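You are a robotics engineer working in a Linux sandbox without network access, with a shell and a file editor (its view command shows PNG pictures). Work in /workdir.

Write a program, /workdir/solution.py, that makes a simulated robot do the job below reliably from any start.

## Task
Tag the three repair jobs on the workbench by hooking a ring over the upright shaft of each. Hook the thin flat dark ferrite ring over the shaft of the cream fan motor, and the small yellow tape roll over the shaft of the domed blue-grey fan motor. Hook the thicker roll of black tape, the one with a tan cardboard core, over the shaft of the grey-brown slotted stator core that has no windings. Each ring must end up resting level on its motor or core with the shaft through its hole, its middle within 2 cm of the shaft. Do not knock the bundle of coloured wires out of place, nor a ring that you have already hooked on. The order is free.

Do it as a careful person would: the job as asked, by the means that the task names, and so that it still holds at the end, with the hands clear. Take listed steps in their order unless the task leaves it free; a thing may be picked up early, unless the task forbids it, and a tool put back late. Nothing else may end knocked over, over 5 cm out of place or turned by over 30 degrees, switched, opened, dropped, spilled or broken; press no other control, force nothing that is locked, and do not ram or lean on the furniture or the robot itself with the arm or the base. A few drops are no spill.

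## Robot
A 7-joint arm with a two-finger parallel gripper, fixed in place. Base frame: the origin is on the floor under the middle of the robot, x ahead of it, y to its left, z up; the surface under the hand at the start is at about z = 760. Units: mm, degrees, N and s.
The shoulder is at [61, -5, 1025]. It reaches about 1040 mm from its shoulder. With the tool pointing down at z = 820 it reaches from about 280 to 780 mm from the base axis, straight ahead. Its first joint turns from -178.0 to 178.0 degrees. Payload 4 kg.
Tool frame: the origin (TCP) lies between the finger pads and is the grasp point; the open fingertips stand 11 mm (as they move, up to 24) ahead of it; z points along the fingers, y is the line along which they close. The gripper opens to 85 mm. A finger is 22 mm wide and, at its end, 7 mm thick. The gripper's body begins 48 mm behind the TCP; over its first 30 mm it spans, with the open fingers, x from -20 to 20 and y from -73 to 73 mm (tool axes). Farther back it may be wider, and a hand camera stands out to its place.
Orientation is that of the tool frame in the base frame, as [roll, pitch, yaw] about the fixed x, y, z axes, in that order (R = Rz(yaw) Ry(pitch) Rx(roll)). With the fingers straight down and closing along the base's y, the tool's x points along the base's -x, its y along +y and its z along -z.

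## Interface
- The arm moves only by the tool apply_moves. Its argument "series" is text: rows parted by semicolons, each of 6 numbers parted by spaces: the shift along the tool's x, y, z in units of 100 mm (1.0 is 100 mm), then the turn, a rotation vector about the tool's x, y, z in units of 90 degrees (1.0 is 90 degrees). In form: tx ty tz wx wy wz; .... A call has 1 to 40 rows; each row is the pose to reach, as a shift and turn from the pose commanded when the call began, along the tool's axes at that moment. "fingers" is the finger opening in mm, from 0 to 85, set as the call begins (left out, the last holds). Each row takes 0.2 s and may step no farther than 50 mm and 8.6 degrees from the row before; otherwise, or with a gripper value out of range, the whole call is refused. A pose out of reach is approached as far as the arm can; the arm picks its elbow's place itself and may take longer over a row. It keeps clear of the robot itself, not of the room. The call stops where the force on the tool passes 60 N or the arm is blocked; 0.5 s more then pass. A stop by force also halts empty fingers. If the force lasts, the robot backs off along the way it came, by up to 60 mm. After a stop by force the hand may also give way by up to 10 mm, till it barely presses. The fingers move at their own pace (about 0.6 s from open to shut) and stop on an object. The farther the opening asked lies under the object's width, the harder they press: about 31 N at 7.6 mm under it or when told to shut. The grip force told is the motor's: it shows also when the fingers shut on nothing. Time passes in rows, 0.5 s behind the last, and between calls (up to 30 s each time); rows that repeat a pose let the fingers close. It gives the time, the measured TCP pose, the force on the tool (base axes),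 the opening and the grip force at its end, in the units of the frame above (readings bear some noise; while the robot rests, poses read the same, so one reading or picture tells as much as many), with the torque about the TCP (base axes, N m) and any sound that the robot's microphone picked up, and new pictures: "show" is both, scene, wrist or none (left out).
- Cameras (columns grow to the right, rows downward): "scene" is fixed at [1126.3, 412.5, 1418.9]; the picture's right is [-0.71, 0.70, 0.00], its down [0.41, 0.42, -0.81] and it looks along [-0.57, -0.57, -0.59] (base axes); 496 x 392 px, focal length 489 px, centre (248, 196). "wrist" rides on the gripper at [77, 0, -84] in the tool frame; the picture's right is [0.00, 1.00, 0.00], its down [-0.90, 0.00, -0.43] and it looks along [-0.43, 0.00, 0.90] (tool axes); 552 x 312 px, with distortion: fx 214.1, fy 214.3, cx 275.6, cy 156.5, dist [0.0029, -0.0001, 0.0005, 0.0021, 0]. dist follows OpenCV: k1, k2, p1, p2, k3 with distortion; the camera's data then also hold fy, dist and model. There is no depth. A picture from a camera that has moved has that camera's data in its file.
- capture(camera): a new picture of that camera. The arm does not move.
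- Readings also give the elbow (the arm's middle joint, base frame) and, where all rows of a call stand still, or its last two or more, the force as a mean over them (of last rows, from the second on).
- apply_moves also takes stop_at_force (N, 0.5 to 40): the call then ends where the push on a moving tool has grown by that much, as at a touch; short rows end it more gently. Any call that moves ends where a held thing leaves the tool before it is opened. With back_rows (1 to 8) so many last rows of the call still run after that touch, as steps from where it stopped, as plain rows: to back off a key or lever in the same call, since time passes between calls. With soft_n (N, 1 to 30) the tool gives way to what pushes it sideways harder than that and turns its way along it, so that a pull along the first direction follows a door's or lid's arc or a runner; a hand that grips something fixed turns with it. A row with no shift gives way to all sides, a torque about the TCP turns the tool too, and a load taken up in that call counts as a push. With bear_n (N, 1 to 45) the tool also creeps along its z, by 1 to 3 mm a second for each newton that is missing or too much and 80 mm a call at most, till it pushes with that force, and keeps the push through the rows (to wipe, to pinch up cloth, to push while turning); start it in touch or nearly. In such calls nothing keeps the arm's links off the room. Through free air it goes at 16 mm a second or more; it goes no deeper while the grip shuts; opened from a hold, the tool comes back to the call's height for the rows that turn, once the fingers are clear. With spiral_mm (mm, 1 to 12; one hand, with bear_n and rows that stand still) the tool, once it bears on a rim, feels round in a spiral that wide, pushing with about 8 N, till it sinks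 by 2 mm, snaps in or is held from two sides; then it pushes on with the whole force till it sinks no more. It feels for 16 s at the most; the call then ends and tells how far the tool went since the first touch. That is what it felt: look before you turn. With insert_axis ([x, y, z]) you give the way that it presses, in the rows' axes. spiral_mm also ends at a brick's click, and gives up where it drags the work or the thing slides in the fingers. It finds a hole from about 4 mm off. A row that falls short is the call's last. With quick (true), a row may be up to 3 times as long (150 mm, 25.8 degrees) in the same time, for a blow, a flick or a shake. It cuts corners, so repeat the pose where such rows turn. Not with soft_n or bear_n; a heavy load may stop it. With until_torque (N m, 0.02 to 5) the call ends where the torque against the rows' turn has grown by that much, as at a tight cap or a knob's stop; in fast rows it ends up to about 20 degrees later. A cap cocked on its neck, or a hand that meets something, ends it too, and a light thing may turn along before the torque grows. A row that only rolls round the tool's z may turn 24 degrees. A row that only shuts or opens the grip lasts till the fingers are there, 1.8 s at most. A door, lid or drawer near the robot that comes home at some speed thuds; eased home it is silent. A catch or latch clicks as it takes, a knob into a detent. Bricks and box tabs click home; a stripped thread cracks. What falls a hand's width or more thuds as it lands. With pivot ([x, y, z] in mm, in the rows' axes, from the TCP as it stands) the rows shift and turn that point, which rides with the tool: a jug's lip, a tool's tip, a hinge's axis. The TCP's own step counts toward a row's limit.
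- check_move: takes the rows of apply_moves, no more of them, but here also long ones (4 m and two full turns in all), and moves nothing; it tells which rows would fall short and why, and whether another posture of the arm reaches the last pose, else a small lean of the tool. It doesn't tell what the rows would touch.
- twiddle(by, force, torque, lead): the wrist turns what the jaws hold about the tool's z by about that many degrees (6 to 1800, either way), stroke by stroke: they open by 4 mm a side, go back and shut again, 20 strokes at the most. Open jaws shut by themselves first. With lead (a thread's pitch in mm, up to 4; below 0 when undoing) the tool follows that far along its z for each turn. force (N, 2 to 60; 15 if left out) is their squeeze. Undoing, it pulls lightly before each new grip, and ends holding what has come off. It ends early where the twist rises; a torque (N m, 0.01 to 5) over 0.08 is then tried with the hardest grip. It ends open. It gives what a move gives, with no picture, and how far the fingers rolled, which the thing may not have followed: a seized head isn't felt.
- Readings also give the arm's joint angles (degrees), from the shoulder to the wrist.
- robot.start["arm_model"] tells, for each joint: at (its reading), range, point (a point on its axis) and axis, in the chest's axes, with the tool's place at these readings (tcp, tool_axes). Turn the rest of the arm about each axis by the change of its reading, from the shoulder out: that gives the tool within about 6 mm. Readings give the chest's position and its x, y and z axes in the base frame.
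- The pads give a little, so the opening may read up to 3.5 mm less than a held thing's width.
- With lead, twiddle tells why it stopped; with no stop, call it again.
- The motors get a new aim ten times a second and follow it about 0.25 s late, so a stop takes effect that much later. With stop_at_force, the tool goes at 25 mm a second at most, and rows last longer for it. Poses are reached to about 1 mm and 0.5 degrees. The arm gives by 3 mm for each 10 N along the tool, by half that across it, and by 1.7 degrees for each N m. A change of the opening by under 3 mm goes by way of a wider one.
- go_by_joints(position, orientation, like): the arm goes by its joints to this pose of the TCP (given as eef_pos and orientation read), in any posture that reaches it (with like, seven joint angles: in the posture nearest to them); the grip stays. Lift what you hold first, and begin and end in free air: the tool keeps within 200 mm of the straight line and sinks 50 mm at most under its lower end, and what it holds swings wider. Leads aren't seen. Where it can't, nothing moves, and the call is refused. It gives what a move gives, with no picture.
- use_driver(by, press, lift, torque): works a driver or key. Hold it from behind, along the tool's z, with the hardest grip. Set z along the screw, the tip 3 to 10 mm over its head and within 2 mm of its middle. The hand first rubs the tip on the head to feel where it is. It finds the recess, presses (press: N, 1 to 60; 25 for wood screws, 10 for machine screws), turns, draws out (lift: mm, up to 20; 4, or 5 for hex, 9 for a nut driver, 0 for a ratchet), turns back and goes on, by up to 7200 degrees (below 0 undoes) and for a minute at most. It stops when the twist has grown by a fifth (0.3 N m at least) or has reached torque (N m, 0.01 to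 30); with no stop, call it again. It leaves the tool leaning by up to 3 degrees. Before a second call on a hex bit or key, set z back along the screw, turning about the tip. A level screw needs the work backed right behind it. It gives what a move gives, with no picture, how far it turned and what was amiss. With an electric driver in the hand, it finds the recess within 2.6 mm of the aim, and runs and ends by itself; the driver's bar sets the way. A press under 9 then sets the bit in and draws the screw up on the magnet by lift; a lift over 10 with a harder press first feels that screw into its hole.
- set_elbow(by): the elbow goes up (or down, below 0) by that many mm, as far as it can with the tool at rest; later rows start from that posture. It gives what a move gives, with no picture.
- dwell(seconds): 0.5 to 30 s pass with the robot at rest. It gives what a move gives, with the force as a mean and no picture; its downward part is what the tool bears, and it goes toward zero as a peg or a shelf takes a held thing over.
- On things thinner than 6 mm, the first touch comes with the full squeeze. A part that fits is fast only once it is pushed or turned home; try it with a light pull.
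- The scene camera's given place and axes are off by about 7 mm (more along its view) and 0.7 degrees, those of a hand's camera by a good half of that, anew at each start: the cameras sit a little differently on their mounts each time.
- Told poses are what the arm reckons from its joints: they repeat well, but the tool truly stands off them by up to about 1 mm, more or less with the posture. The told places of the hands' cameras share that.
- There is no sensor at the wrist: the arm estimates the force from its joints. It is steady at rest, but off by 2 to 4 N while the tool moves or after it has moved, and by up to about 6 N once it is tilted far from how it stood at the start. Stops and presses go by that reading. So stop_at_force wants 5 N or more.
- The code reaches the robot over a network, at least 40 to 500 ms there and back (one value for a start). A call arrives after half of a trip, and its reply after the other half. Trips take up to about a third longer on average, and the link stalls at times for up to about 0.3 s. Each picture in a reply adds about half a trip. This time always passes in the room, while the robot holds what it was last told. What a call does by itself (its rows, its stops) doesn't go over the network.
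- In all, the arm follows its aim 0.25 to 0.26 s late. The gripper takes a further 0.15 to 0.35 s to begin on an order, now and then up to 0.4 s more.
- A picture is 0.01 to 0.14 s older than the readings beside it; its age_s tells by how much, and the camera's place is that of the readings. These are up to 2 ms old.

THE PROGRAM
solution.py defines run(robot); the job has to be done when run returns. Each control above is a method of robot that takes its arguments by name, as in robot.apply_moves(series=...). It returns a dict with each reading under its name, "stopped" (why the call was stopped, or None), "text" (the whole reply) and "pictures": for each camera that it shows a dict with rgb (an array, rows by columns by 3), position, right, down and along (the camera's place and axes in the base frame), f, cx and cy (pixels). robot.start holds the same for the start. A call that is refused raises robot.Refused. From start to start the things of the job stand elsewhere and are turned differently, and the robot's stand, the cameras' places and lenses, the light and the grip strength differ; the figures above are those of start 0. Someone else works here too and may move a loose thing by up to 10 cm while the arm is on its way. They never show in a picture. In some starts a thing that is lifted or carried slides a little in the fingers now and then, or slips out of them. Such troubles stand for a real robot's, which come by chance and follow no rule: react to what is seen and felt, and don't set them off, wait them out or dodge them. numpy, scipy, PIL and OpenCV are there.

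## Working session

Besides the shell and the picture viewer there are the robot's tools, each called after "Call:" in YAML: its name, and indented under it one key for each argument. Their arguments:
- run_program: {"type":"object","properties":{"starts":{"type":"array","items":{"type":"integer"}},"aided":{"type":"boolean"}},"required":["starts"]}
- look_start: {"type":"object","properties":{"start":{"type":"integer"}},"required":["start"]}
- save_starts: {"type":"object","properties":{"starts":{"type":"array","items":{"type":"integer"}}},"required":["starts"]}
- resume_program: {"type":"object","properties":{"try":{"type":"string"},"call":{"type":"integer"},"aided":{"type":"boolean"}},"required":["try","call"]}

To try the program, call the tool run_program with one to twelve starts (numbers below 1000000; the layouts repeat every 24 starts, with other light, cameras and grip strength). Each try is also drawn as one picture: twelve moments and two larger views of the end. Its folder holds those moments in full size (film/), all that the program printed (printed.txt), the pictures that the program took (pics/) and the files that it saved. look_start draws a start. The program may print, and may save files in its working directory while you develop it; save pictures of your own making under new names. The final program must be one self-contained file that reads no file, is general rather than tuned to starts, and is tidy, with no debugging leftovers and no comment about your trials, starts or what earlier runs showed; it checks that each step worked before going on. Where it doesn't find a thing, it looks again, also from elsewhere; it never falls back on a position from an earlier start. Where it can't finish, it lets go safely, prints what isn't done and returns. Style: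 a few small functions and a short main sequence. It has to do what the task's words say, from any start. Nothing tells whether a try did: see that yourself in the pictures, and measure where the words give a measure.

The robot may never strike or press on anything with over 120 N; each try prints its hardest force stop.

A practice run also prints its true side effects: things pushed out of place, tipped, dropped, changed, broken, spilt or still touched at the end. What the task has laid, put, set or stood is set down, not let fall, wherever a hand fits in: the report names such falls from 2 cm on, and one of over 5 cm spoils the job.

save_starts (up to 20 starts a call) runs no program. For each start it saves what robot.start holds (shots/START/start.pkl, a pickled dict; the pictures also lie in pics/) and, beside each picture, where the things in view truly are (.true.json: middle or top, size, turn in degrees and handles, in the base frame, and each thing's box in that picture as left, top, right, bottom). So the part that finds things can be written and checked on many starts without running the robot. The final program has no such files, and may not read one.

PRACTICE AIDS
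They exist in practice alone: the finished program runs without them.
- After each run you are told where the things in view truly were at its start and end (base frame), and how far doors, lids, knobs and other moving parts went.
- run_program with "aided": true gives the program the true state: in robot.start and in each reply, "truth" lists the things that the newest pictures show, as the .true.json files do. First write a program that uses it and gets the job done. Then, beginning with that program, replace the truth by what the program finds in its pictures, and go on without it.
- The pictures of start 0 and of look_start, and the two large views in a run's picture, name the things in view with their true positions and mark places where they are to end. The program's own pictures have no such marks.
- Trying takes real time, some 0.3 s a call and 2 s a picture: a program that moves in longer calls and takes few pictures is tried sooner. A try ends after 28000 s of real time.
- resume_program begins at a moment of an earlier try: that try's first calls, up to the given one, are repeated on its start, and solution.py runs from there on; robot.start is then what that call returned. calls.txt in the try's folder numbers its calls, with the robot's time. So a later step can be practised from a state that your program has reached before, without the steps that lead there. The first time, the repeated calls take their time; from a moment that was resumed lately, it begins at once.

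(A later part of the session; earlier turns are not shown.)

Call:
run_program:
  starts: [1,2,3,4,5,13,14,23]
  aided: true

```text
start 1: the program ran to its end; ended at 39 s after 18 calls; force stops 0; side effects: none; picture: runs/007_start1/film.png
truly, at the start (base frame, mm): ferrite ring middle [755.0, -109.0, 767.0], turned 90.0 degrees; cream fan motor middle [778.0, -397.0, 809.0], turned 90.0 degrees; yellow tape roll middle [860.0, -164.0, 788.0], turned 90.0 degrees; grey fan motor middle [752.0, -231.0, 809.0], turned 90.0 degrees; insulating tape middle [548.0, -262.0, 772.0], turned 71.0 degrees; bare stator core middle [590.0, -50.0, 830.0], turned 90.0 degrees; lead wire bundle middle [798.0, -312.0, 816.0], turned 18.0 degrees; clear light bulb middle [520.0, 345.0, 871.0], turned 90.0 degrees; test board switch middle [521.0, 245.0, 816.0], turned to -0.0 degrees (shut 0.0, open 44.0); blue screw tray middle [505.0, 135.0, 771.0], turned 90.0 degrees; wooden stator holder middle [630.0, 135.0, 785.0], turned 90.0 degrees; wooden stator holder middle [590.0, -50.0, 788.0], turned 90.0 degrees
truly, at the end (base frame, mm): ferrite ring middle [755.0, -109.0, 767.0], turned 90.0 degrees; cream fan motor middle [778.0, -397.0, 809.0], turned 90.0 degrees; yellow tape roll middle [860.0, -164.0, 788.0], turned 90.0 degrees; grey fan motor middle [752.0, -231.0, 809.0], turned 90.0 degrees; insulating tape middle [548.0, -262.0, 772.0], turned 71.0 degrees; bare stator core middle [590.0, -50.0, 830.0], turned 90.0 degrees; lead wire bundle middle [798.0, -312.0, 816.0], turned 18.0 degrees; grey motor shaft middle [760.0, -246.0, 870.0], turned to 0.1 degrees (shut 0.0, open 360.0); club hammer middle [841.0, -78.0, 778.0], turned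 -34.0 degrees; green long-nose pliers middle [862.0, -145.0, 767.0], turned 169.0 degrees; grey oilstone middle [852.0, -178.0, 766.0], turned 175.0 degrees; green long-nose pliers handle middle [865.0, -132.0, 765.0], turned to -0.0 degrees (shut 2.0, open -22.0); steel punch middle [856.0, -208.0, 765.0], turned 168.0 degrees; insulating film offcut middle [830.0, -261.0, 760.0], turned 90.0 degrees; paper scrap middle [869.0, -235.0, 760.0], turned 40.0 degrees; wooden stator holder middle [590.0, -50.0, 788.0], turned 90.0 degrees
truly, parts that move: test board switch turns from 0 (shut) to 44 (open) degrees: -0 at the start, -0 to -0 on the way, -0 at the end; grey motor shaft turns from 0 (shut) to 360 (open) degrees: 0.1 at the start, 0.1 to 0.1 on the way, 0.1 at the end; cream motor shaft turns from 0 (shut) to 360 (open) degrees: -0 at the start, -0 to -0 on the way, -0 at the end; green long-nose pliers handle turns from 2 (shut) to -22 (open) degrees: -0 at the start, -0 to -0 on the way, -0 at the end; paper press lever turns from 0 (shut) to 31 (open) degrees: -0 at the start, -0 to -0 on the way, -0 at the end
home [ 588.8 -184.9 1059.7] [-179.9, -25.2, -19.3] F [-0.2, 1.0, 0.7] w 85.2 0.1 None q [-33.3, 18.7, -19.1, 88.0, 9.4, 49.3, -7.3]
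survey [ 668.5 -212.3 1049.6] [179.8, -24.7, -19.1] F [0.2, 1.6, 1.6] w 85.2 0.0 None q [-29.9, 30.8, -18.7, 71.2, 13.4, 55.1, -8.7]
survey [ 705.7 -109.  1020.5] [-179.7, -25.2, -44.5] F [-1.1, 1.1, 2.1] w 85.2 0.1 None q [-4.1, 35.6, -4.0, 66.8, 22.2, 60.4, -51.4]
survey [ 547.1 -107.  1020.9] [179.9, -47.6, -4.4] F [-0.8, 1.4, 0.6] w 85.2 0.1 None q [-67.0, 11.7, -54.5, 125.6, 14.1, 0.6, -1.2]
survey [ 508.3 -220.3 1019.7] [-179.5, -48.0, -34.3] F [-1.5, 1.0, 1.6] w 85.2 0.0 None q [33.1, 8.5, 60.3, 128.8, -12.4, -0.6, 2.0]
survey [ 632.1 -317.2 1020.1] [179.9, -24.9, 6.0] F [0.1, 0.3, 1.1] w 85.2 0.1 None q [-36.5, 35.5, 0.7, 66.7, -19.6, 60.4, 50.1]
survey [ 705.8 -225.1  999.8] [-180.0, -5.4, -19.4] F [0.1, 0.9, 0.3] w 85.2 0.0 None q [-16.2, 54.5, 13.5, 28.5, -11.4, 92.2, 3.3]
survey [ 744.3 -239.5 1000.1] [180.0, -24.6, -19.5] F [-0.9, 0.8, 2.1] w 85.2 0.0 None q [-12.3, 43.0, 16.0, 57.1, -14.2, 56.7, 7.6]
ferrite ring [ 720.3 -103.6  934.7] [179.9, -25.0, -8.9] F [-0.4, -0.2, 1.7] w 85.2 0.1 None q [-2.2, 37.8, 12.0, 79.6, -12.5, 38.6, 9.2]
ferrite ring [705.9 -66.3 934.9] [179.9, -25.0, -8.9] F [0.5, 1.7, -0.2] w 85.2 0.1 None q [2.9, 35.6, 13.4, 84.0, -11.2, 36.5, 5.0]
ferrite ring [ 695.6 -135.   934.8] [-179.9, -25.0, -8.8] F [-0.1, 0.8, 1.0] w 85.2 0.1 None q [-7.2, 35.5, 9.7, 83.7, -13.2, 36.9, 14.0]
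ferrite ring [659.3 -73.8 935.1] [-179.9, -25.1, -8.8] F [0.7, 1.1, -0.6] w 85.2 0.0 None q [1.2, 30.1, 12.1, 93.8, -11.0, 31.9, 7.2]
ferrite ring [ 628.7 -103.9  935.2] [-180.0, -25.0, -9.1] F [0.3, 1.2, 1.1] w 85.2 0.1 None q [-3.6, 27.2, 10.4, 98.8, -11.9, 29.8, 11.8]
yellow tape roll [ 826.3 -157.   935. ] [179.7, -25.0, -11.6] F [-0.6, 0.8, 3.5] w 85.2 0.1 None q [-7.2, 54.3, 12.6, 46.0, -12.4, 55.5, 5.5]
yellow tape roll [ 812.9 -119.1  934.8] [-179.7, -25.3, -11.4] F [-0.1, 0.8, 1.5] w 85.2 0.0 None q [-3.7, 50.7, 12.6, 53.8, -11.9, 51.1, 3.6]
yellow tape roll [ 799.  -187.5  935.4] [179.8, -24.9, -11.6] F [-0.6, 0.0, 1.6] w 85.2 0.2 None q [-9.8, 51.0, 12.7, 53.1, -14.4, 52.2, 10.4]
yellow tape roll [ 765.8 -123.6  935.1] [179.9, -24.8, -11.6] F [0.1, 0.3, 0.9] w 85.2 0.0 None q [-2.9, 44.2, 13.7, 67.0, -12.8, 45.2, 6.2]
yellow tape roll [ 734.5 -153.9  935.3] [-179.7, -25.0, -11.8] F [-0.6, 0.4, 0.8] w 85.2 0.0 None q [-7.0, 40.7, 11.9, 73.7, -13.7, 41.7, 10.9]

start 2: the program ran to its end; ended at 40 s after 18 calls; force stops 0; side effects: none; picture: runs/007_start2/film.png
truly, at the start (base frame, mm): ferrite ring middle [755.0, -109.0, 767.0], turned 90.0 degrees; cream fan motor middle [778.0, -397.0, 809.0], turned 90.0 degrees; yellow tape roll middle [860.0, -164.0, 788.0], turned 90.0 degrees; grey fan motor middle [752.0, -231.0, 809.0], turned 90.0 degrees; insulating tape middle [595.0, -169.0, 773.0], turned 98.0 degrees; bare stator core middle [590.0, -50.0, 830.0], turned 90.0 degrees; lead wire bundle middle [798.0, -312.0, 816.0], turned 18.0 degrees; clear light bulb middle [520.0, 345.0, 871.0], turned 90.0 degrees; test board switch middle [521.0, 245.0, 816.0], turned to -0.0 degrees (shut 0.0, open 44.0); blue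 screw tray middle [505.0, 135.0, 771.0], turned 90.0 degrees
truly, at the end (base frame, mm): ferrite ring middle [755.0, -109.0, 767.0], turned 90.0 degrees; cream fan motor middle [778.0, -397.0, 809.0], turned 90.0 degrees; yellow tape roll middle [860.0, -164.0, 788.0], turned 90.0 degrees; grey fan motor middle [752.0, -231.0, 809.0], turned 90.0 degrees; insulating tape middle [595.0, -169.0, 773.0], turned 98.0 degrees; bare stator core middle [590.0, -50.0, 830.0], turned 90.0 degrees; lead wire bundle middle [798.0, -312.0, 816.0], turned 18.0 degrees; grey motor shaft middle [760.0, -246.0, 870.0], turned to 0.1 degrees (shut 0.0, open 360.0); club hammer middle [841.0, -78.0, 778.0], turned -34.0 degrees; green long-nose pliers middle [862.0, -145.0, 767.0], turned 169.0 degrees; grey oilstone middle [852.0, -178.0, 766.0], turned 175.0 degrees; green long-nose pliers handle middle [865.0, -132.0, 765.0], turned to -0.0 degrees (shut 2.0, open -22.0); steel punch middle [856.0, -208.0, 765.0], turned 168.0 degrees; insulating film offcut middle [830.0, -261.0, 760.0], turned 90.0 degrees; paper scrap middle [869.0, -235.0, 760.0], turned 40.0 degrees; wooden stator holder middle [590.0, -50.0, 788.0], turned 90.0 degrees
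truly, parts that move: test board switch turns from 0 (shut) to 44 (open) degrees: -0 at the start, -0 to -0 on the way, -0 at the end; grey motor shaft turns from 0 (shut) to 360 (open) degrees: 0.1 at the start, 0.1 to 0.1 on the way, 0.1 at the end; cream motor shaft turns from 0 (shut) to 360 (open) degrees: -0 at the start, -0 to -0 on the way, -0 at the end; green long-nose pliers handle turns from 2 (shut) to -22 (open) degrees: -0 at the start, -0 to -0 on the way, -0 at the end; paper press lever turns from 0 (shut) to 31 (open) degrees: -0 at the start, -0 to -0 on the way, -0 at the end
home [ 588.3 -184.9 1060. ] [180.0, -24.9, -19.2] F [0.9, 0.7, -1.1] w 85.1 0.2 None q [-34.4, 19.0, -20.8, 87.7, 10.3, 49.8, -8.0]
survey [ 669.  -213.  1049.7] [180.0, -24.9, -19.2] F [-0.2, 1.0, -2.3] w 85.1 0.1 None q [-29.8, 30.8, -18.3, 71.2, 13.1, 54.8, -8.4]
survey [ 705.9 -109.  1020.2] [179.8, -25.1, -44.4] F [0.0, 0.6, -2.4] w 85.1 0.0 None q [-2.2, 35.7, -0.7, 66.4, 19.9, 60.5, -49.9]
survey [ 547.  -106.5 1019.4] [-179.9, -48.0, -4.4] F [0.1, 1.7, 0.1] w 85.1 0.1 None q [-67.0, 11.9, -54.3, 126.2, 13.7, -0.4, -0.6]
survey [ 507.9 -220.3 1019.9] [-179.9, -47.9, -34.3] F [-0.7, 1.7, -1.9] w 85.1 0.0 None q [35.4, 8.9, 62.7, 128.7, -21.2, -0.2, 10.5]
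survey [ 632.7 -316.2 1021.1] [179.9, -25.2, 5.9] F [1.2, 3.8, -1.5] w 85.1 0.0 None q [-31.5, 35.3, 10.2, 67.2, -26.7, 61.6, 54.2]
survey [ 705.3 -225.3  999.6] [-179.9, -5.2, -19.3] F [-0.5, 1.2, -0.4] w 85.1 0.0 None q [-14.5, 54.9, 21.7, 28.5, -18.4, 93.1, 5.4]
survey [ 744.  -239.1 1000.1] [-179.9, -24.7, -19.1] F [0.7, 1.1, -1.4] w 85.1 0.1 None q [-7.1, 44.0, 28.2, 57.8, -25.2, 58.1, 13.8]
ferrite ring [ 721.7 -103.6  934.8] [180.0, -25.2, -9.3] F [0.2, 1.2, -0.8] w 85.1 0.1 None q [4.4, 38.8, 23.4, 79.8, -23.8, 40.2, 16.9]
ferrite ring [705.3 -66.  935.1] [-180.0, -25.1, -8.8] F [1.7, -1.3, -1.6] w 85.1 0.1 None q [9.4, 36.4, 24.3, 84.6, -22.5, 37.8, 13.6]
ferrite ring [ 695.1 -135.6  934.3] [-180.0, -25.1, -8.8] F [2.7, 0.6, -1.8] w 85.1 0.0 None q [0.4, 36.4, 22.5, 84.3, -25.8, 38.6, 23.4]
ferrite ring [659.8 -74.  935.6] [179.6, -24.8, -8.8] F [0.8, 1.3, -1.7] w 85.1 0.1 None q [10.1, 31.3, 25.2, 93.7, -22.5, 34.1, 16.3]
ferrite ring [ 629.6 -104.   934.9] [180.0, -25.0, -8.9] F [0.1, 2.7, -0.1] w 85.1 0.0 None q [4.7, 28.1, 22.7, 99.0, -24.0, 31.6, 22.3]
yellow tape roll [ 825.7 -156.8  934.1] [-180.0, -24.9, -11.3] F [-0.9, 0.5, -0.2] w 85.1 0.0 None q [-3.1, 55.2, 25.3, 46.3, -25.7, 57.3, 11.8]
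yellow tape roll [ 812.7 -118.8  935.3] [180.0, -24.9, -11.7] F [1.2, 0.9, -1.4] w 85.1 0.1 None q [1.7, 51.9, 26.0, 53.5, -24.6, 53.7, 9.3]
yellow tape roll [ 799.2 -187.3  935.2] [-179.6, -25.1, -11.9] F [-0.2, 1.6, -1.5] w 85.1 0.0 None q [-5.8, 51.6, 23.3, 53.6, -25.7, 53.5, 16.1]
yellow tape roll [ 766.2 -124.1  935.1] [179.9, -25.3, -11.6] F [0.7, 0.5, -0.1] w 85.1 0.0 None q [3.1, 45.2, 26.0, 68.0, -25.5, 46.1, 14.2]
yellow tape roll [ 734.1 -153.3  935.2] [-179.9, -24.8, -11.5] F [-2.2, -0.2, -2.3] w 85.1 0.0 None q [-0.4, 41.8, 24.3, 73.9, -25.9, 44.0, 19.1]

start 3: the program ran to its end; ended at 39 s after 18 calls; force stops 0; side effects: none; picture: runs/007_start3/film.png
truly, at the start (base frame, mm): ferrite ring middle [755.0, 291.0, 767.0], turned 90.0 degrees; cream fan motor middle [778.0, 3.0, 809.0], turned 90.0 degrees; yellow tape roll middle [860.0, 236.0, 788.0], turned 90.0 degrees; grey fan motor middle [752.0, 169.0, 809.0], turned 90.0 degrees; insulating tape middle [611.0, 167.0, 773.0], turned 102.0 degrees; bare stator core middle [590.0, 350.0, 830.0], turned 90.0 degrees; lead wire bundle middle [798.0, 88.0, 816.0], turned 18.0 degrees; green motor cover middle [575.0, -125.0, 778.0], turned 90.0 degrees; grey motor cover middle [603.0, 5.0, 778.0], turned 90.0 degrees; white polybag middle [679.0, -150.0, 771.0], its own corners [[738.0, -182.0, 763.0], [724.0, -85.0, 773.0], [611.0, -100.0, 773.0], [637.0, -220.0, 768.0]], 78% lying open; cream motor shaft middle [778.0, 3.0, 868.0], turned to -0.0 degrees (shut 0.0, open 360.0)
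truly, at the end (base frame, mm): ferrite ring middle [755.0, 291.0, 767.0], turned 90.0 degrees; cream fan motor middle [778.0, 3.0, 809.0], turned 90.0 degrees; yellow tape roll middle [860.0, 236.0, 788.0], turned 90.0 degrees; grey fan motor middle [752.0, 169.0, 809.0], turned 90.0 degrees; insulating tape middle [611.0, 167.0, 773.0], turned 102.0 degrees; bare stator core middle [590.0, 350.0, 830.0], turned 90.0 degrees; lead wire bundle middle [798.0, 88.0, 816.0], turned 18.0 degrees; grey motor shaft middle [760.0, 154.0, 870.0], turned to 0.1 degrees (shut 0.0, open 360.0); cream motor shaft middle [778.0, 3.0, 868.0], turned to -0.0 degrees (shut 0.0, open 360.0); insulating film offcut middle [830.0, 139.0, 760.0], turned 90.0 degrees; grey oilstone middle [852.0, 222.0, 766.0], turned 175.0 degrees; steel punch middle [856.0, 192.0, 765.0], turned 168.0 degrees; green long-nose pliers middle [862.0, 255.0, 767.0], turned 169.0 degrees; paper scrap middle [869.0, 165.0, 760.0], turned 40.0 degrees; cardboard sheet middle [661.0, 73.0, 762.0], turned 90.0 degrees; green long-nose pliers handle middle [864.0, 268.0, 765.0], turned to -0.0 degrees (shut 2.0, open -22.0)
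truly, parts that move: cream motor shaft turns from 0 (shut) to 360 (open) degrees: -0 at the start, -0 to -0 on the way, -0 at the end; grey motor shaft turns from 0 (shut) to 360 (open) degrees: 0.1 at the start, 0.1 to 0.1 on the way, 0.1 at the end; green long-nose pliers handle turns from 2 (shut) to -22 (open) degrees: -0 at the start, -0 to -0 on the way, -0 at the end; paper press lever turns from 0 (shut) to 31 (open) degrees: -0 at the start, -0 to -0 on the way, -0 at the end
home [ 601.2  145.5 1060. ] [-179.9, -24.8, 15.1] F [-2.0, -1.9, -1.3] w 85.2 0.0 None q [-1.2, 19.3, -22.5, 87.4, 11.3, 50.2, -8.8]
survey [ 667.6  163.6 1049.7] [-180.0, -25.0, 15.0] F [-0.8, -0.7, -1.1] w 85.2 0.1 None q [2.6, 28.7, -20.5, 75.0, 14.0, 53.2, -9.6]
survey [ 639.8  269.5 1020.3] [-180.0, -25.5, -9.9] F [-0.4, -1.4, -1.0] w 85.2 0.1 None q [35.4, 33.1, 4.4, 71.1, 17.1, 57.6, -48.9]
survey [ 506.9  182.9 1020.8] [-179.9, -47.9, 29.8] F [0.2, 0.1, 1.4] w 85.2 0.1 None q [-40.7, 10.8, -62.4, 128.1, 0.0, -0.3, 12.8]
survey [ 539.7   66.7 1020. ] [-179.7, -47.8, 0.0] F [0.2, -0.3, -2.0] w 85.2 0.1 None q [80.3, 7.1, 73.4, 130.9, -35.3, -0.5, 25.6]
survey [ 696.5   57.1 1019.1] [180.0, -24.7, 39.9] F [-2.4, -0.6, 0.2] w 85.2 0.1 None q [14.2, 35.4, 31.6, 71.1, -40.4, 65.7, 63.2]
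survey [ 706.3  174.6 1000.9] [179.8, -5.4, 15.3] F [0.3, -0.7, -2.1] w 85.2 0.2 None q [26.6, 53.1, 41.5, 36.8, -33.2, 91.7, 12.2]
survey [ 745.1  183.8 1000.1] [-179.6, -24.7, 14.9] F [1.1, -1.0, -2.8] w 85.2 0.1 None q [33.4, 43.8, 41.0, 62.6, -36.2, 59.2, 20.5]
ferrite ring [723.1 277.5 933.9] [179.8, -24.9, 22.6] F [-0.8, -1.6, -0.6] w 85.2 0.0 None q [41.0, 47.8, 38.7, 67.4, -38.5, 50.5, 23.1]
ferrite ring [690.8 302.2 935.3] [180.0, -25.4, 22.9] F [-0.5, 0.6, -0.1] w 85.2 0.0 None q [45.8, 45.1, 38.9, 73.1, -37.6, 47.2, 21.4]
ferrite ring [718.1 237.4 935.8] [179.9, -24.8, 22.7] F [0.6, -1.0, -1.1] w 85.2 0.0 None q [38.0, 45.0, 37.4, 72.2, -39.0, 48.8, 28.5]
ferrite ring [654.7 270.8 935.1] [-179.9, -25.0, 22.7] F [0.0, -0.5, 0.7] w 85.2 0.1 None q [47.3, 39.7, 39.3, 83.7, -38.0, 42.9, 25.9]
ferrite ring [645.3 229.  934.8] [-179.9, -25.0, 22.7] F [-0.4, -0.2, -0.5] w 85.2 0.1 None q [43.8, 36.3, 37.5, 89.2, -38.3, 40.4, 31.3]
yellow tape roll [826.6 225.3 934.3] [179.7, -25.2, 16.6] F [-0.6, -0.5, -0.7] w 85.2 0.1 None q [27.7, 59.9, 39.6, 40.1, -39.4, 62.9, 14.6]
yellow tape roll [797.5 254.4 936.3] [-179.7, -24.9, 16.3] F [-1.2, -0.6, -0.7] w 85.2 0.1 None q [32.7, 56.8, 39.7, 47.2, -38.4, 60.0, 13.6]
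yellow tape roll [817.4 187.4 934.9] [-179.9, -24.9, 16.2] F [-1.1, -1.1, -0.9] w 85.2 0.1 None q [26.8, 56.9, 39.9, 47.4, -41.3, 60.5, 20.5]
yellow tape roll [757.7 226.3 934. ] [179.6, -25.0, 16.8] F [1.7, -0.2, -1.2] w 85.2 0.0 None q [36.1, 50.1, 40.2, 63.3, -39.1, 52.5, 20.8]
yellow tape roll [744.1 186.7 936. ] [-179.7, -25.2, 16.1] F [-1.5, -0.3, -1.2] w 85.2 0.0 None q [33.6, 46.2, 38.4, 70.3, -39.7, 49.4, 26.1]

start 4: the program ran to its end; ended at 42 s after 18 calls; force stops 0; side effects: none; picture: runs/007_start4/film.png
truly, at the start (base frame, mm): ferrite ring middle [805.0, 41.0, 767.0], turned 90.0 degrees; cream fan motor middle [828.0, -247.0, 809.0], turned 90.0 degrees; yellow tape roll middle [910.0, -14.0, 788.0], turned 90.0 degrees; grey fan motor middle [802.0, -81.0, 809.0], turned 90.0 degrees; insulating tape middle [607.0, -125.0, 772.0], turned 75.0 degrees; bare stator core middle [640.0, 100.0, 830.0], turned 90.0 degrees; lead wire bundle middle [848.0, -162.0, 816.0], turned 18.0 degrees; test board switch middle [571.0, 395.0, 816.0], turned to -0.0 degrees (shut 0.0, open 44.0); clear light bulb middle [570.0, 495.0, 871.0], turned 90.0 degrees; blue screw tray middle [555.0, 285.0, 771.0], turned 90.0 degrees; wooden stator holder middle [680.0, 285.0, 785.0], turned 90.0 degrees; wooden stator holder middle [640.0, 100.0, 788.0], turned 90.0 degrees
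truly, at the end (base frame, mm): ferrite ring middle [805.0, 41.0, 767.0], turned 90.0 degrees; cream fan motor middle [828.0, -247.0, 809.0], turned 90.0 degrees; yellow tape roll middle [910.0, -14.0, 788.0], turned 90.0 degrees; grey fan motor middle [802.0, -81.0, 809.0], turned 90.0 degrees; insulating tape middle [607.0, -125.0, 772.0], turned 75.0 degrees; bare stator core middle [640.0, 100.0, 830.0], turned 90.0 degrees; lead wire bundle middle [848.0, -162.0, 816.0], turned 18.0 degrees; grey motor shaft middle [810.0, -96.0, 870.0], turned to 0.1 degrees (shut 0.0, open 360.0); grey oilstone middle [902.0, -28.0, 766.0], turned 175.0 degrees; green long-nose pliers middle [912.0, 5.0, 767.0], turned 169.0 degrees; club hammer middle [891.0, 72.0, 778.0], turned -34.0 degrees; steel punch middle [906.0, -58.0, 765.0], turned 168.0 degrees; insulating film offcut middle [880.0, -111.0, 760.0], turned 90.0 degrees; green long-nose pliers handle middle [914.0, 18.0, 765.0], turned to -0.0 degrees (shut 2.0, open -22.0); paper scrap middle [919.0, -85.0, 760.0], turned 40.0 degrees; cream motor shaft middle [828.0, -247.0, 868.0], turned to -0.0 degrees (shut 0.0, open 360.0)
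truly, parts that move: test board switch turns from 0 (shut) to 44 (open) degrees: -0 at the start, -0 to -0 on the way, -0 at the end; grey motor shaft turns from 0 (shut) to 360 (open) degrees: 0.1 at the start, 0.1 to 0.1 on the way, 0.1 at the end; cream motor shaft turns from 0 (shut) to 360 (open) degrees: -0 at the start, -0 to -0 on the way, -0 at the end; green long-nose pliers handle turns from 2 (shut) to -22 (open) degrees: -0 at the start, -0 to -0 on the way, -0 at the end; paper press lever turns from 0 (shut) to 31 (open) degrees: -0 at the start, -0 to -0 on the way, -0 at the end
home [ 617.   -60.8 1060.2] [179.8, -24.7, -6.2] F [1.2, -0.8, -0.7] w 85.1 0.0 None q [-22.6, 19.4, -22.8, 87.2, 11.8, 50.4, -9.2]
survey [ 717.2  -71.3 1050.2] [-179.8, -25.3, -6.3] F [2.9, -0.6, -0.4] w 85.1 0.2 None q [-18.1, 33.2, -21.7, 68.0, 15.9, 55.9, -10.0]
survey [ 728.2   37.8 1019.8] [179.8, -25.2, -31.1] F [0.2, -0.4, 1.7] w 85.1 0.0 None q [7.5, 38.0, -6.7, 62.7, 24.1, 62.6, -51.3]
survey [ 574.2    3.6 1020.2] [-179.6, -47.6, 8.4] F [4.0, 0.6, -2.0] w 85.1 0.2 None q [-49.2, 13.5, -49.9, 123.4, 19.7, 1.0, -6.4]
survey [ 561.5 -114.3 1020.2] [-179.7, -48.3, -21.3] F [0.7, 0.2, -0.5] w 85.1 0.1 None q [39.6, 10.2, 53.5, 126.6, -2.1, -0.5, -9.3]
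survey [ 705.1 -182.2 1019.3] [-179.9, -25.1, 18.6] F [2.0, 0.1, 0.9] w 85.1 0.1 None q [-26.5, 38.1, -6.3, 62.5, -14.1, 60.9, 45.7]
survey [738.7 -73.8 999.8] [-179.9, -4.9, -6.1] F [0.9, -0.6, 1.2] w 85.1 0.0 None q [-4.8, 54.9, 7.1, 27.5, -6.1, 92.9, 1.9]
survey [796.6 -80.1 999.9] [179.7, -24.9, -6.2] F [2.3, 1.5, -0.5] w 85.1 0.1 None q [-3.4, 45.2, 6.8, 52.2, -5.8, 57.9, 2.9]
ferrite ring [770.2  38.9 935.5] [-179.9, -25.4, 3.0] F [1.6, -2.3, 0.1] w 85.1 0.1 None q [5.0, 42.9, 4.0, 69.1, -4.3, 42.7, 2.9]
ferrite ring [748.3  73.  934.9] [179.9, -24.7, 3.1] F [1.6, -0.6, -1.8] w 85.1 0.0 None q [9.5, 40.8, 5.4, 73.1, -3.2, 41.6, -1.2]
ferrite ring [752.3   3.1 934.8] [-179.9, -24.9, 3.3] F [3.2, 0.4, -0.2] w 85.1 0.1 None q [0.5, 40.7, 2.2, 73.3, -5.0, 41.2, 7.2]
ferrite ring [703.5  54.9 935.2] [180.0, -25.2, 3.3] F [3.7, -1.7, 1.0] w 85.1 0.0 None q [7.9, 34.8, 4.5, 84.7, -3.2, 35.4, 0.6]
ferrite ring [680.9  20.  935.2] [-180.0, -25.2, 3.2] F [2.5, -0.5, 0.0] w 85.1 0.1 None q [3.0, 31.9, 2.6, 90.0, -4.2, 33.0, 5.2]
yellow tape roll [875.4 -14.1 934.1] [179.9, -24.8, -0.8] F [0.7, -1.1, 0.7] w 85.1 0.1 None q [0.1, 61.8, 5.2, 29.7, -5.2, 63.8, 1.9]
yellow tape roll [855.6  21.4 935.2] [-180.0, -25.0, -1.2] F [1.6, -0.3, -1.5] w 85.1 0.1 None q [3.8, 57.0, 5.9, 39.9, -4.4, 58.3, -1.4]
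yellow tape roll [854.4 -47.2 934.8] [180.0, -25.0, -0.8] F [2.3, -0.9, -1.1] w 85.1 0.1 None q [-2.8, 57.1, 3.9, 39.9, -5.5, 58.3, 5.3]
yellow tape roll [810.5   6.8 934.8] [179.9, -25.0, -0.8] F [1.0, -0.8, -0.7] w 85.1 0.1 None q [2.8, 48.9, 4.9, 57.0, -4.2, 49.3, 0.8]
yellow tape roll [784.9 -26.  935.2] [179.9, -25.0, -1.3] F [2.6, -0.7, -2.0] w 85.1 0.0 None q [-0.4, 45.1, 3.9, 64.5, -4.6, 45.5, 3.8]

start 5: the program ran to its end; ended at 39 s after 18 calls; force stops 0; side effects: none; picture: runs/007_start5/film.png
truly, at the start (base frame, mm): ferrite ring middle [755.0, 291.0, 767.0], turned 90.0 degrees; cream fan motor middle [778.0, 3.0, 809.0], turned 90.0 degrees; yellow tape roll middle [860.0, 236.0, 788.0], turned 90.0 degrees; grey fan motor middle [752.0, 169.0, 809.0], turned 90.0 degrees; insulating tape middle [600.0, 234.0, 773.0], turned 98.0 degrees; bare stator core middle [590.0, 350.0, 830.0], turned 90.0 degrees; lead wire bundle middle [798.0, 88.0, 816.0], turned 18.0 degrees; wooden stator holder middle [590.0, 350.0, 788.0], turned 90.0 degrees; grey motor cover middle [603.0, 5.0, 778.0], turned 90.0 degrees; grey motor shaft middle [760.0, 154.0, 870.0], turned to 0.1 degrees (shut 0.0, open 360.0); cardboard sheet middle [661.0, 73.0, 762.0], turned 90.0 degrees; blue screw tray middle [505.0, 535.0, 771.0], turned 90.0 degrees
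truly, at the end (base frame, mm): ferrite ring middle [755.0, 291.0, 767.0], turned 90.0 degrees; cream fan motor middle [778.0, 3.0, 809.0], turned 90.0 degrees; yellow tape roll middle [860.0, 236.0, 788.0], turned 90.0 degrees; grey fan motor middle [752.0, 169.0, 809.0], turned 90.0 degrees; insulating tape middle [600.0, 234.0, 773.0], turned 98.0 degrees; bare stator core middle [590.0, 350.0, 830.0], turned 90.0 degrees; lead wire bundle middle [798.0, 88.0, 816.0], turned 18.0 degrees; grey motor shaft middle [760.0, 154.0, 870.0], turned to 0.1 degrees (shut 0.0, open 360.0); cream motor shaft middle [778.0, 3.0, 868.0], turned to -0.0 degrees (shut 0.0, open 360.0); insulating film offcut middle [830.0, 139.0, 760.0], turned 90.0 degrees; grey oilstone middle [852.0, 222.0, 766.0], turned 175.0 degrees; steel punch middle [856.0, 192.0, 765.0], turned 168.0 degrees; green long-nose pliers middle [862.0, 255.0, 767.0], turned 169.0 degrees; paper scrap middle [869.0, 165.0, 760.0], turned 40.0 degrees; green long-nose pliers handle middle [864.0, 268.0, 765.0], turned to -0.0 degrees (shut 2.0, open -22.0); cardboard sheet middle [661.0, 73.0, 762.0], turned 90.0 degrees
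truly, parts that move: grey motor shaft turns from 0 (shut) to 360 (open) degrees: 0.1 at the start, 0.1 to 0.1 on the way, 0.1 at the end; cream motor shaft turns from 0 (shut) to 360 (open) degrees: -0 at the start, -0 to -0 on the way, -0 at the end; green long-nose pliers handle turns from 2 (shut) to -22 (open) degrees: -0 at the start, -0 to -0 on the way, -0 at the end; paper press lever turns from 0 (shut) to 31 (open) degrees: -0 at the start, -0 to -0 on the way, -0 at the end
home [ 601.   145.8 1060.3] [179.8, -25.0, 15.1] F [0.8, 1.5, -0.5] w 85.2 0.0 None q [-1.4, 19.3, -22.9, 87.6, 11.9, 50.0, -9.3]
survey [ 667.6  163.4 1049. ] [-179.8, -24.9, 15.0] F [-1.0, 0.3, -1.5] w 85.2 0.1 None q [2.2, 28.9, -21.1, 75.0, 14.2, 53.3, -9.7]
survey [ 639.5  270.4 1020.8] [-179.7, -25.2, -10.1] F [-0.9, 0.1, -1.8] w 85.2 0.0 None q [35.2, 33.2, 4.2, 70.8, 16.7, 57.9, -48.7]
survey [ 507.9  182.2 1020.8] [179.7, -47.6, 30.5] F [-0.7, 1.1, -1.8] w 85.2 0.0 None q [-40.6, 10.9, -62.2, 127.7, 2.5, 0.3, 10.8]
survey [ 538.1   66.6 1019.3] [-180.0, -48.3, -0.1] F [0.4, 0.5, -0.4] w 85.2 0.0 None q [70.5, 5.2, 60.5, 131.5, -72.1, -4.8, 61.9]
survey [ 696.6   57.3 1019.2] [-179.5, -24.9, 39.6] F [-0.4, -0.4, -0.8] w 85.2 0.0 None q [22.7, 39.6, 50.6, 71.4, -53.5, 72.8, 69.9]
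survey [706.3 173.7 999.9] [179.7, -5.1, 15.2] F [0.3, 0.1, -1.5] w 85.2 0.0 None q [30.5, 56.7, 60.8, 36.7, -49.2, 96.3, 16.7]
survey [ 745.4  184.3 1000.9] [-179.7, -25.0, 15.1] F [0.0, 0.5, -0.9] w 85.2 0.1 None q [40.6, 49.2, 61.3, 63.2, -53.7, 66.1, 28.8]
ferrite ring [722.6 278.  934. ] [179.9, -25.0, 22.8] F [-1.4, 0.0, -1.2] w 85.2 0.0 None q [48.1, 53.2, 57.8, 67.9, -56.6, 58.4, 32.1]
ferrite ring [690.5 302.  934.8] [179.9, -25.0, 22.8] F [-0.1, -0.1, -1.1] w 85.2 0.1 None q [54.0, 51.7, 59.7, 73.0, -56.5, 56.6, 31.1]
ferrite ring [718.5 237.3 935.8] [-180.0, -25.0, 22.8] F [-1.2, -0.2, -0.8] w 85.2 0.0 None q [46.3, 51.0, 58.1, 72.7, -58.0, 57.6, 38.4]
ferrite ring [655.1 270.5 934.4] [179.9, -25.0, 22.8] F [-0.1, 0.1, -0.9] w 85.2 0.1 None q [56.9, 46.6, 60.2, 84.1, -56.8, 52.3, 37.6]
ferrite ring [644.7 229.5 935.1] [-180.0, -25.0, 22.8] F [-0.4, 1.6, -1.1] w 85.2 0.1 None q [54.6, 43.1, 59.1, 89.7, -56.8, 50.0, 43.6]
yellow tape roll [826.3 225.4 935.1] [-179.7, -25.0, 16.1] F [-0.3, -0.4, -0.1] w 85.2 0.1 None q [31.7, 63.4, 58.3, 40.1, -57.8, 68.5, 19.1]
yellow tape roll [797.8 253.  934.6] [179.7, -24.9, 16.4] F [-0.7, 0.6, -0.4] w 85.2 0.1 None q [37.8, 61.1, 58.7, 47.6, -56.2, 65.7, 19.4]
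yellow tape roll [816.7 187.2 934.5] [179.9, -25.3, 16.6] F [0.4, 1.2, -0.4] w 85.2 0.1 None q [31.9, 60.7, 58.3, 48.7, -59.0, 65.9, 26.9]
yellow tape roll [759.  227.2 935.7] [-179.8, -24.9, 16.2] F [0.5, 0.1, -1.0] w 85.2 0.1 None q [42.0, 55.4, 58.7, 62.8, -56.7, 60.6, 27.8]
yellow tape roll [744.5 186.4 935.2] [-179.7, -24.9, 16.1] F [-1.3, 0.7, -2.4] w 85.2 0.1 None q [41.2, 52.5, 58.7, 70.1, -58.0, 58.6, 35.0]

start 13: the program ran to its end; ended at 41 s after 18 calls; force stops 0; side effects: none; picture: runs/007_start13/film.png
truly, at the start (base frame, mm): ferrite ring middle [755.0, 241.0, 767.0], turned 90.0 degrees; cream fan motor middle [778.0, -47.0, 809.0], turned 90.0 degrees; yellow tape roll middle [860.0, 186.0, 788.0], turned 90.0 degrees; grey fan motor middle [752.0, 119.0, 809.0], turned 90.0 degrees; insulating tape middle [564.0, 105.0, 772.0], turned -38.0 degrees; bare stator core middle [590.0, 300.0, 830.0], turned 90.0 degrees; lead wire bundle middle [798.0, 38.0, 816.0], turned 18.0 degrees; grey motor cover middle [603.0, -45.0, 778.0], turned 90.0 degrees; green motor cover middle [575.0, -175.0, 778.0], turned 90.0 degrees; cardboard sheet middle [661.0, 23.0, 762.0], turned 90.0 degrees; cream motor shaft middle [778.0, -47.0, 868.0], turned to -0.0 degrees (shut 0.0, open 360.0); grey motor shaft middle [760.0, 104.0, 870.0], turned to 0.1 degrees (shut 0.0, open 360.0); white polybag middle [679.0, -200.0, 771.0], its own corners [[738.0, -232.0, 763.0], [724.0, -135.0, 773.0], [611.0, -150.0, 773.0], [637.0, -270.0, 768.0]], 78% lying open
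truly, at the end (base frame, mm): ferrite ring middle [755.0, 241.0, 767.0], turned 90.0 degrees; cream fan motor middle [778.0, -47.0, 809.0], turned 90.0 degrees; yellow tape roll middle [860.0, 186.0, 788.0], turned 90.0 degrees; grey fan motor middle [752.0, 119.0, 809.0], turned 90.0 degrees; insulating tape middle [564.0, 105.0, 772.0], turned -38.0 degrees; bare stator core middle [590.0, 300.0, 830.0], turned 90.0 degrees; lead wire bundle middle [798.0, 38.0, 816.0], turned 18.0 degrees; grey motor shaft middle [760.0, 104.0, 870.0], turned to 0.1 degrees (shut 0.0, open 360.0); insulating film offcut middle [830.0, 89.0, 760.0], turned 90.0 degrees; grey oilstone middle [852.0, 172.0, 766.0], turned 175.0 degrees; cream motor shaft middle [778.0, -47.0, 868.0], turned to -0.0 degrees (shut 0.0, open 360.0); steel punch middle [856.0, 142.0, 765.0], turned 168.0 degrees; green long-nose pliers middle [862.0, 205.0, 767.0], turned 169.0 degrees; paper scrap middle [869.0, 115.0, 760.0], turned 40.0 degrees; green long-nose pliers handle middle [864.0, 218.0, 765.0], turned to -0.0 degrees (shut 2.0, open -22.0); cardboard sheet middle [661.0, 23.0, 762.0], turned 90.0 degrees
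truly, parts that move: cream motor shaft turns from 0 (shut) to 360 (open) degrees: -0 at the start, -0 to -0 on the way, -0 at the end; grey motor shaft turns from 0 (shut) to 360 (open) degrees: 0.1 at the start, 0.1 to 0.1 on the way, 0.1 at the end; green long-nose pliers handle turns from 2 (shut) to -22 (open) degrees: -0 at the start, -0 to -0 on the way, -0 at the end; paper press lever turns from 0 (shut) to 31 (open) degrees: -0 at the start, -0 to -0 on the way, -0 at the end
home [ 609.7  105.6 1060.1] [-179.9, -24.8, 10.8] F [1.6, 1.7, 0.1] w 85.0 0.1 None q [-5.6, 19.3, -22.7, 87.5, 11.3, 50.2, -8.9]
survey [ 667.3  116.6 1050.2] [179.7, -25.1, 10.9] F [0.4, 0.2, -0.7] w 85.0 0.1 None q [-1.9, 27.3, -20.7, 77.4, 14.2, 52.3, -10.1]
survey [ 646.8  223.9 1020.6] [-179.5, -25.0, -14.1] F [1.3, -0.3, -0.5] w 85.0 0.1 None q [31.1, 31.6, 4.1, 73.6, 16.7, 56.7, -48.9]
survey [ 508.4  148.1 1019.7] [179.5, -47.7, 26.1] F [2.7, 0.1, -1.0] w 85.0 0.1 None q [-49.9, 9.8, -67.3, 129.6, -2.1, -0.5, 14.9]
survey [ 531.6   29.2 1020.2] [-179.6, -48.2, -4.3] F [1.2, 1.8, 0.3] w 85.0 0.0 None q [13.3, 2.6, 3.4, 131.6, -81.1, -10.1, 71.3]
survey [ 687.9    7.4 1019.5] [-179.9, -24.8, 35.5] F [0.1, 1.4, -0.3] w 85.0 0.1 None q [19.2, 37.8, 50.2, 74.2, -52.1, 71.2, 70.7]
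survey [706.4 124.3 999.7] [179.9, -4.8, 11.1] F [-0.1, 0.7, -1.0] w 85.0 0.0 None q [27.2, 54.4, 57.0, 40.8, -45.1, 94.1, 17.5]
survey [ 745.9  131.4 1000.6] [-179.7, -25.3, 10.7] F [0.5, 0.9, -0.3] w 85.0 0.0 None q [37.3, 46.9, 59.3, 67.0, -51.4, 63.3, 29.4]
ferrite ring [722.4 229.3 934. ] [179.9, -24.9, 19.0] F [1.0, 1.5, 0.8] w 85.0 0.0 None q [45.3, 50.3, 55.4, 72.5, -54.1, 55.3, 33.0]
ferrite ring [691.  256.5 935.4] [179.9, -24.9, 19.0] F [2.2, 0.3, -0.4] w 85.0 0.1 None q [50.9, 48.2, 56.1, 77.3, -52.7, 52.8, 30.8]
ferrite ring [714.9 189.9 934.8] [-180.0, -25.4, 19.4] F [1.2, 0.8, 0.3] w 85.0 0.1 None q [43.0, 47.6, 54.6, 77.8, -55.4, 53.4, 40.0]
ferrite ring [653.6 227.2 935.1] [179.9, -24.5, 19.1] F [2.2, 1.1, 0.1] w 85.0 0.1 None q [53.1, 43.0, 56.3, 87.5, -52.3, 48.8, 36.2]
ferrite ring [642.2 185.5 935. ] [-179.9, -25.2, 19.0] F [2.2, 1.4, 0.6] w 85.0 0.0 None q [50.7, 39.7, 56.0, 93.6, -54.2, 46.3, 43.8]
yellow tape roll [826.3 178.1 935.5] [180.0, -25.1, 13.3] F [1.1, 1.0, -0.3] w 85.0 0.1 None q [29.8, 61.0, 55.4, 45.4, -54.9, 65.7, 21.4]
yellow tape roll [798.2 208.1 935.1] [-180.0, -25.0, 13.2] F [1.8, 1.7, 0.3] w 85.0 0.1 None q [35.6, 58.4, 55.7, 52.8, -53.7, 62.6, 21.2]
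yellow tape roll [814.2 139.6 934.7] [180.0, -25.0, 12.8] F [1.7, 2.2, -0.1] w 85.0 0.1 None q [29.2, 58.4, 55.2, 52.6, -55.8, 63.6, 27.5]
yellow tape roll [757.8 182.3 935.2] [-179.9, -24.9, 13.1] F [0.1, 0.2, -0.8] w 85.0 0.1 None q [39.2, 52.7, 55.5, 66.9, -53.8, 57.5, 28.8]
yellow tape roll [741.6 143.3 934.2] [-179.9, -24.9, 13.1] F [1.0, 1.3, 1.2] w 85.0 0.0 None q [38.1, 49.8, 55.5, 73.6, -55.0, 55.4, 35.6]

start 14: the program ran to its end; ended at 41 s after 18 calls; force stops 0; side effects: none; picture: runs/007_start14/film.png
truly, at the start (base frame, mm): ferrite ring middle [290.0, -755.0, 767.0], turned 0.0 degrees; cream fan motor middle [3.0, -778.0, 809.0], turned 0.0 degrees; yellow tape roll middle [236.0, -860.0, 788.0], turned 0.0 degrees; grey fan motor middle [169.0, -752.0, 809.0], turned 0.0 degrees; insulating tape middle [171.0, -567.0, 772.0], turned 169.0 degrees; bare stator core middle [350.0, -590.0, 830.0], turned 0.0 degrees; lead wire bundle middle [88.0, -798.0, 816.0], turned -72.0 degrees; green motor cover middle [-125.0, -575.0, 778.0], turned 0.0 degrees; grey motor cover middle [5.0, -603.0, 778.0], turned 0.0 degrees
truly, at the end (base frame, mm): ferrite ring middle [290.0, -755.0, 767.0], turned 0.0 degrees; cream fan motor middle [3.0, -778.0, 809.0], turned 0.0 degrees; yellow tape roll middle [236.0, -860.0, 788.0], turned 0.0 degrees; grey fan motor middle [169.0, -752.0, 809.0], turned 0.0 degrees; insulating tape middle [171.0, -567.0, 772.0], turned 169.0 degrees; bare stator core middle [350.0, -590.0, 830.0], turned 0.0 degrees; lead wire bundle middle [88.0, -798.0, 816.0], turned -72.0 degrees; grey motor shaft middle [154.0, -760.0, 870.0], turned to 0.1 degrees (shut 0.0, open 360.0); grey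 oilstone middle [222.0, -852.0, 766.0], turned 85.0 degrees; insulating film offcut middle [139.0, -830.0, 760.0], turned 0.0 degrees; steel punch middle [192.0, -856.0, 765.0], turned 78.0 degrees; cream motor shaft middle [3.0, -778.0, 868.0], turned to -0.0 degrees (shut 0.0, open 360.0); green long-nose pliers middle [255.0, -862.0, 767.0], turned 79.0 degrees; paper scrap middle [164.0, -869.0, 760.0], turned -50.0 degrees; green long-nose pliers handle middle [268.0, -865.0, 765.0], turned to -0.0 degrees (shut 2.0, open -22.0); cardboard sheet middle [73.0, -661.0, 762.0], turned 0.0 degrees
truly, parts that move: grey motor shaft turns from 0 (shut) to 360 (open) degrees: 0.1 at the start, 0.1 to 0.1 on the way, 0.1 at the end; cream motor shaft turns from 0 (shut) to 360 (open) degrees: -0 at the start, -0 to -0 on the way, -0 at the end; green long-nose pliers handle turns from 2 (shut) to -22 (open) degrees: -0 at the start, -0 to -0 on the way, -0 at the end; paper press lever turns from 0 (shut) to 31 (open) degrees: -0 at the start, -0 to -0 on the way, -0 at the end
home [ 149.7 -552.7 1060.3] [-180.0, -25.0, -80.9] F [0.3, 1.8, 2.8] w 85.3 0.0 None q [-84.0, 17.7, -4.2, 88.1, 2.0, 49.3, -1.6]
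survey [ 167.6 -666.7 1049.8] [180.0, -24.9, -81.0] F [-0.1, 2.5, 2.3] w 85.3 0.0 None q [-82.2, 33.8, -2.3, 64.3, 1.7, 57.0, -1.1]
survey [ 276.4 -649.8 1019.6] [179.8, -25.3, -105.5] F [0.1, 1.4, 1.5] w 85.3 0.2 None q [-59.6, 39.9, 10.2, 59.2, 10.5, 62.0, -42.6]
survey [ 202.  -509.9 1020.7] [-179.5, -47.9, -66.2] F [1.3, 2.1, 1.9] w 85.3 0.0 None q [-119.2, 14.7, -45.1, 121.3, 2.7, 1.1, 10.9]
survey [  85.2 -528.  1019.4] [-179.8, -48.1, -96.1] F [0.6, 0.4, 2.2] w 85.3 0.0 None q [-39.7, 12.0, 48.8, 124.1, -13.2, 0.5, 1.0]
survey [  58.9 -685.1 1020.4] [-179.9, -24.8, -55.8] F [0.2, 0.6, 1.7] w 85.3 0.1 None q [-94.9, 40.2, 5.6, 58.1, -22.6, 64.8, 49.6]
survey [ 169.5 -674.8  999.6] [180.0, -5.1, -81.0] F [-1.4, 0.1, 1.2] w 85.3 0.0 None q [-76.9, 55.0, 17.9, 27.9, -15.0, 93.2, 4.2]
survey [ 180.1 -745.8 1000.3] [179.7, -25.1, -80.6] F [-0.8, 0.7, 1.7] w 85.3 0.0 None q [-74.3, 47.8, 17.6, 48.0, -15.8, 60.7, 7.5]
ferrite ring [ 279.9 -721.3  935.3] [-179.9, -25.0, -72.9] F [-1.6, 0.5, 1.5] w 85.3 0.0 None q [-67.0, 49.7, 14.9, 56.2, -15.5, 50.7, 8.7]
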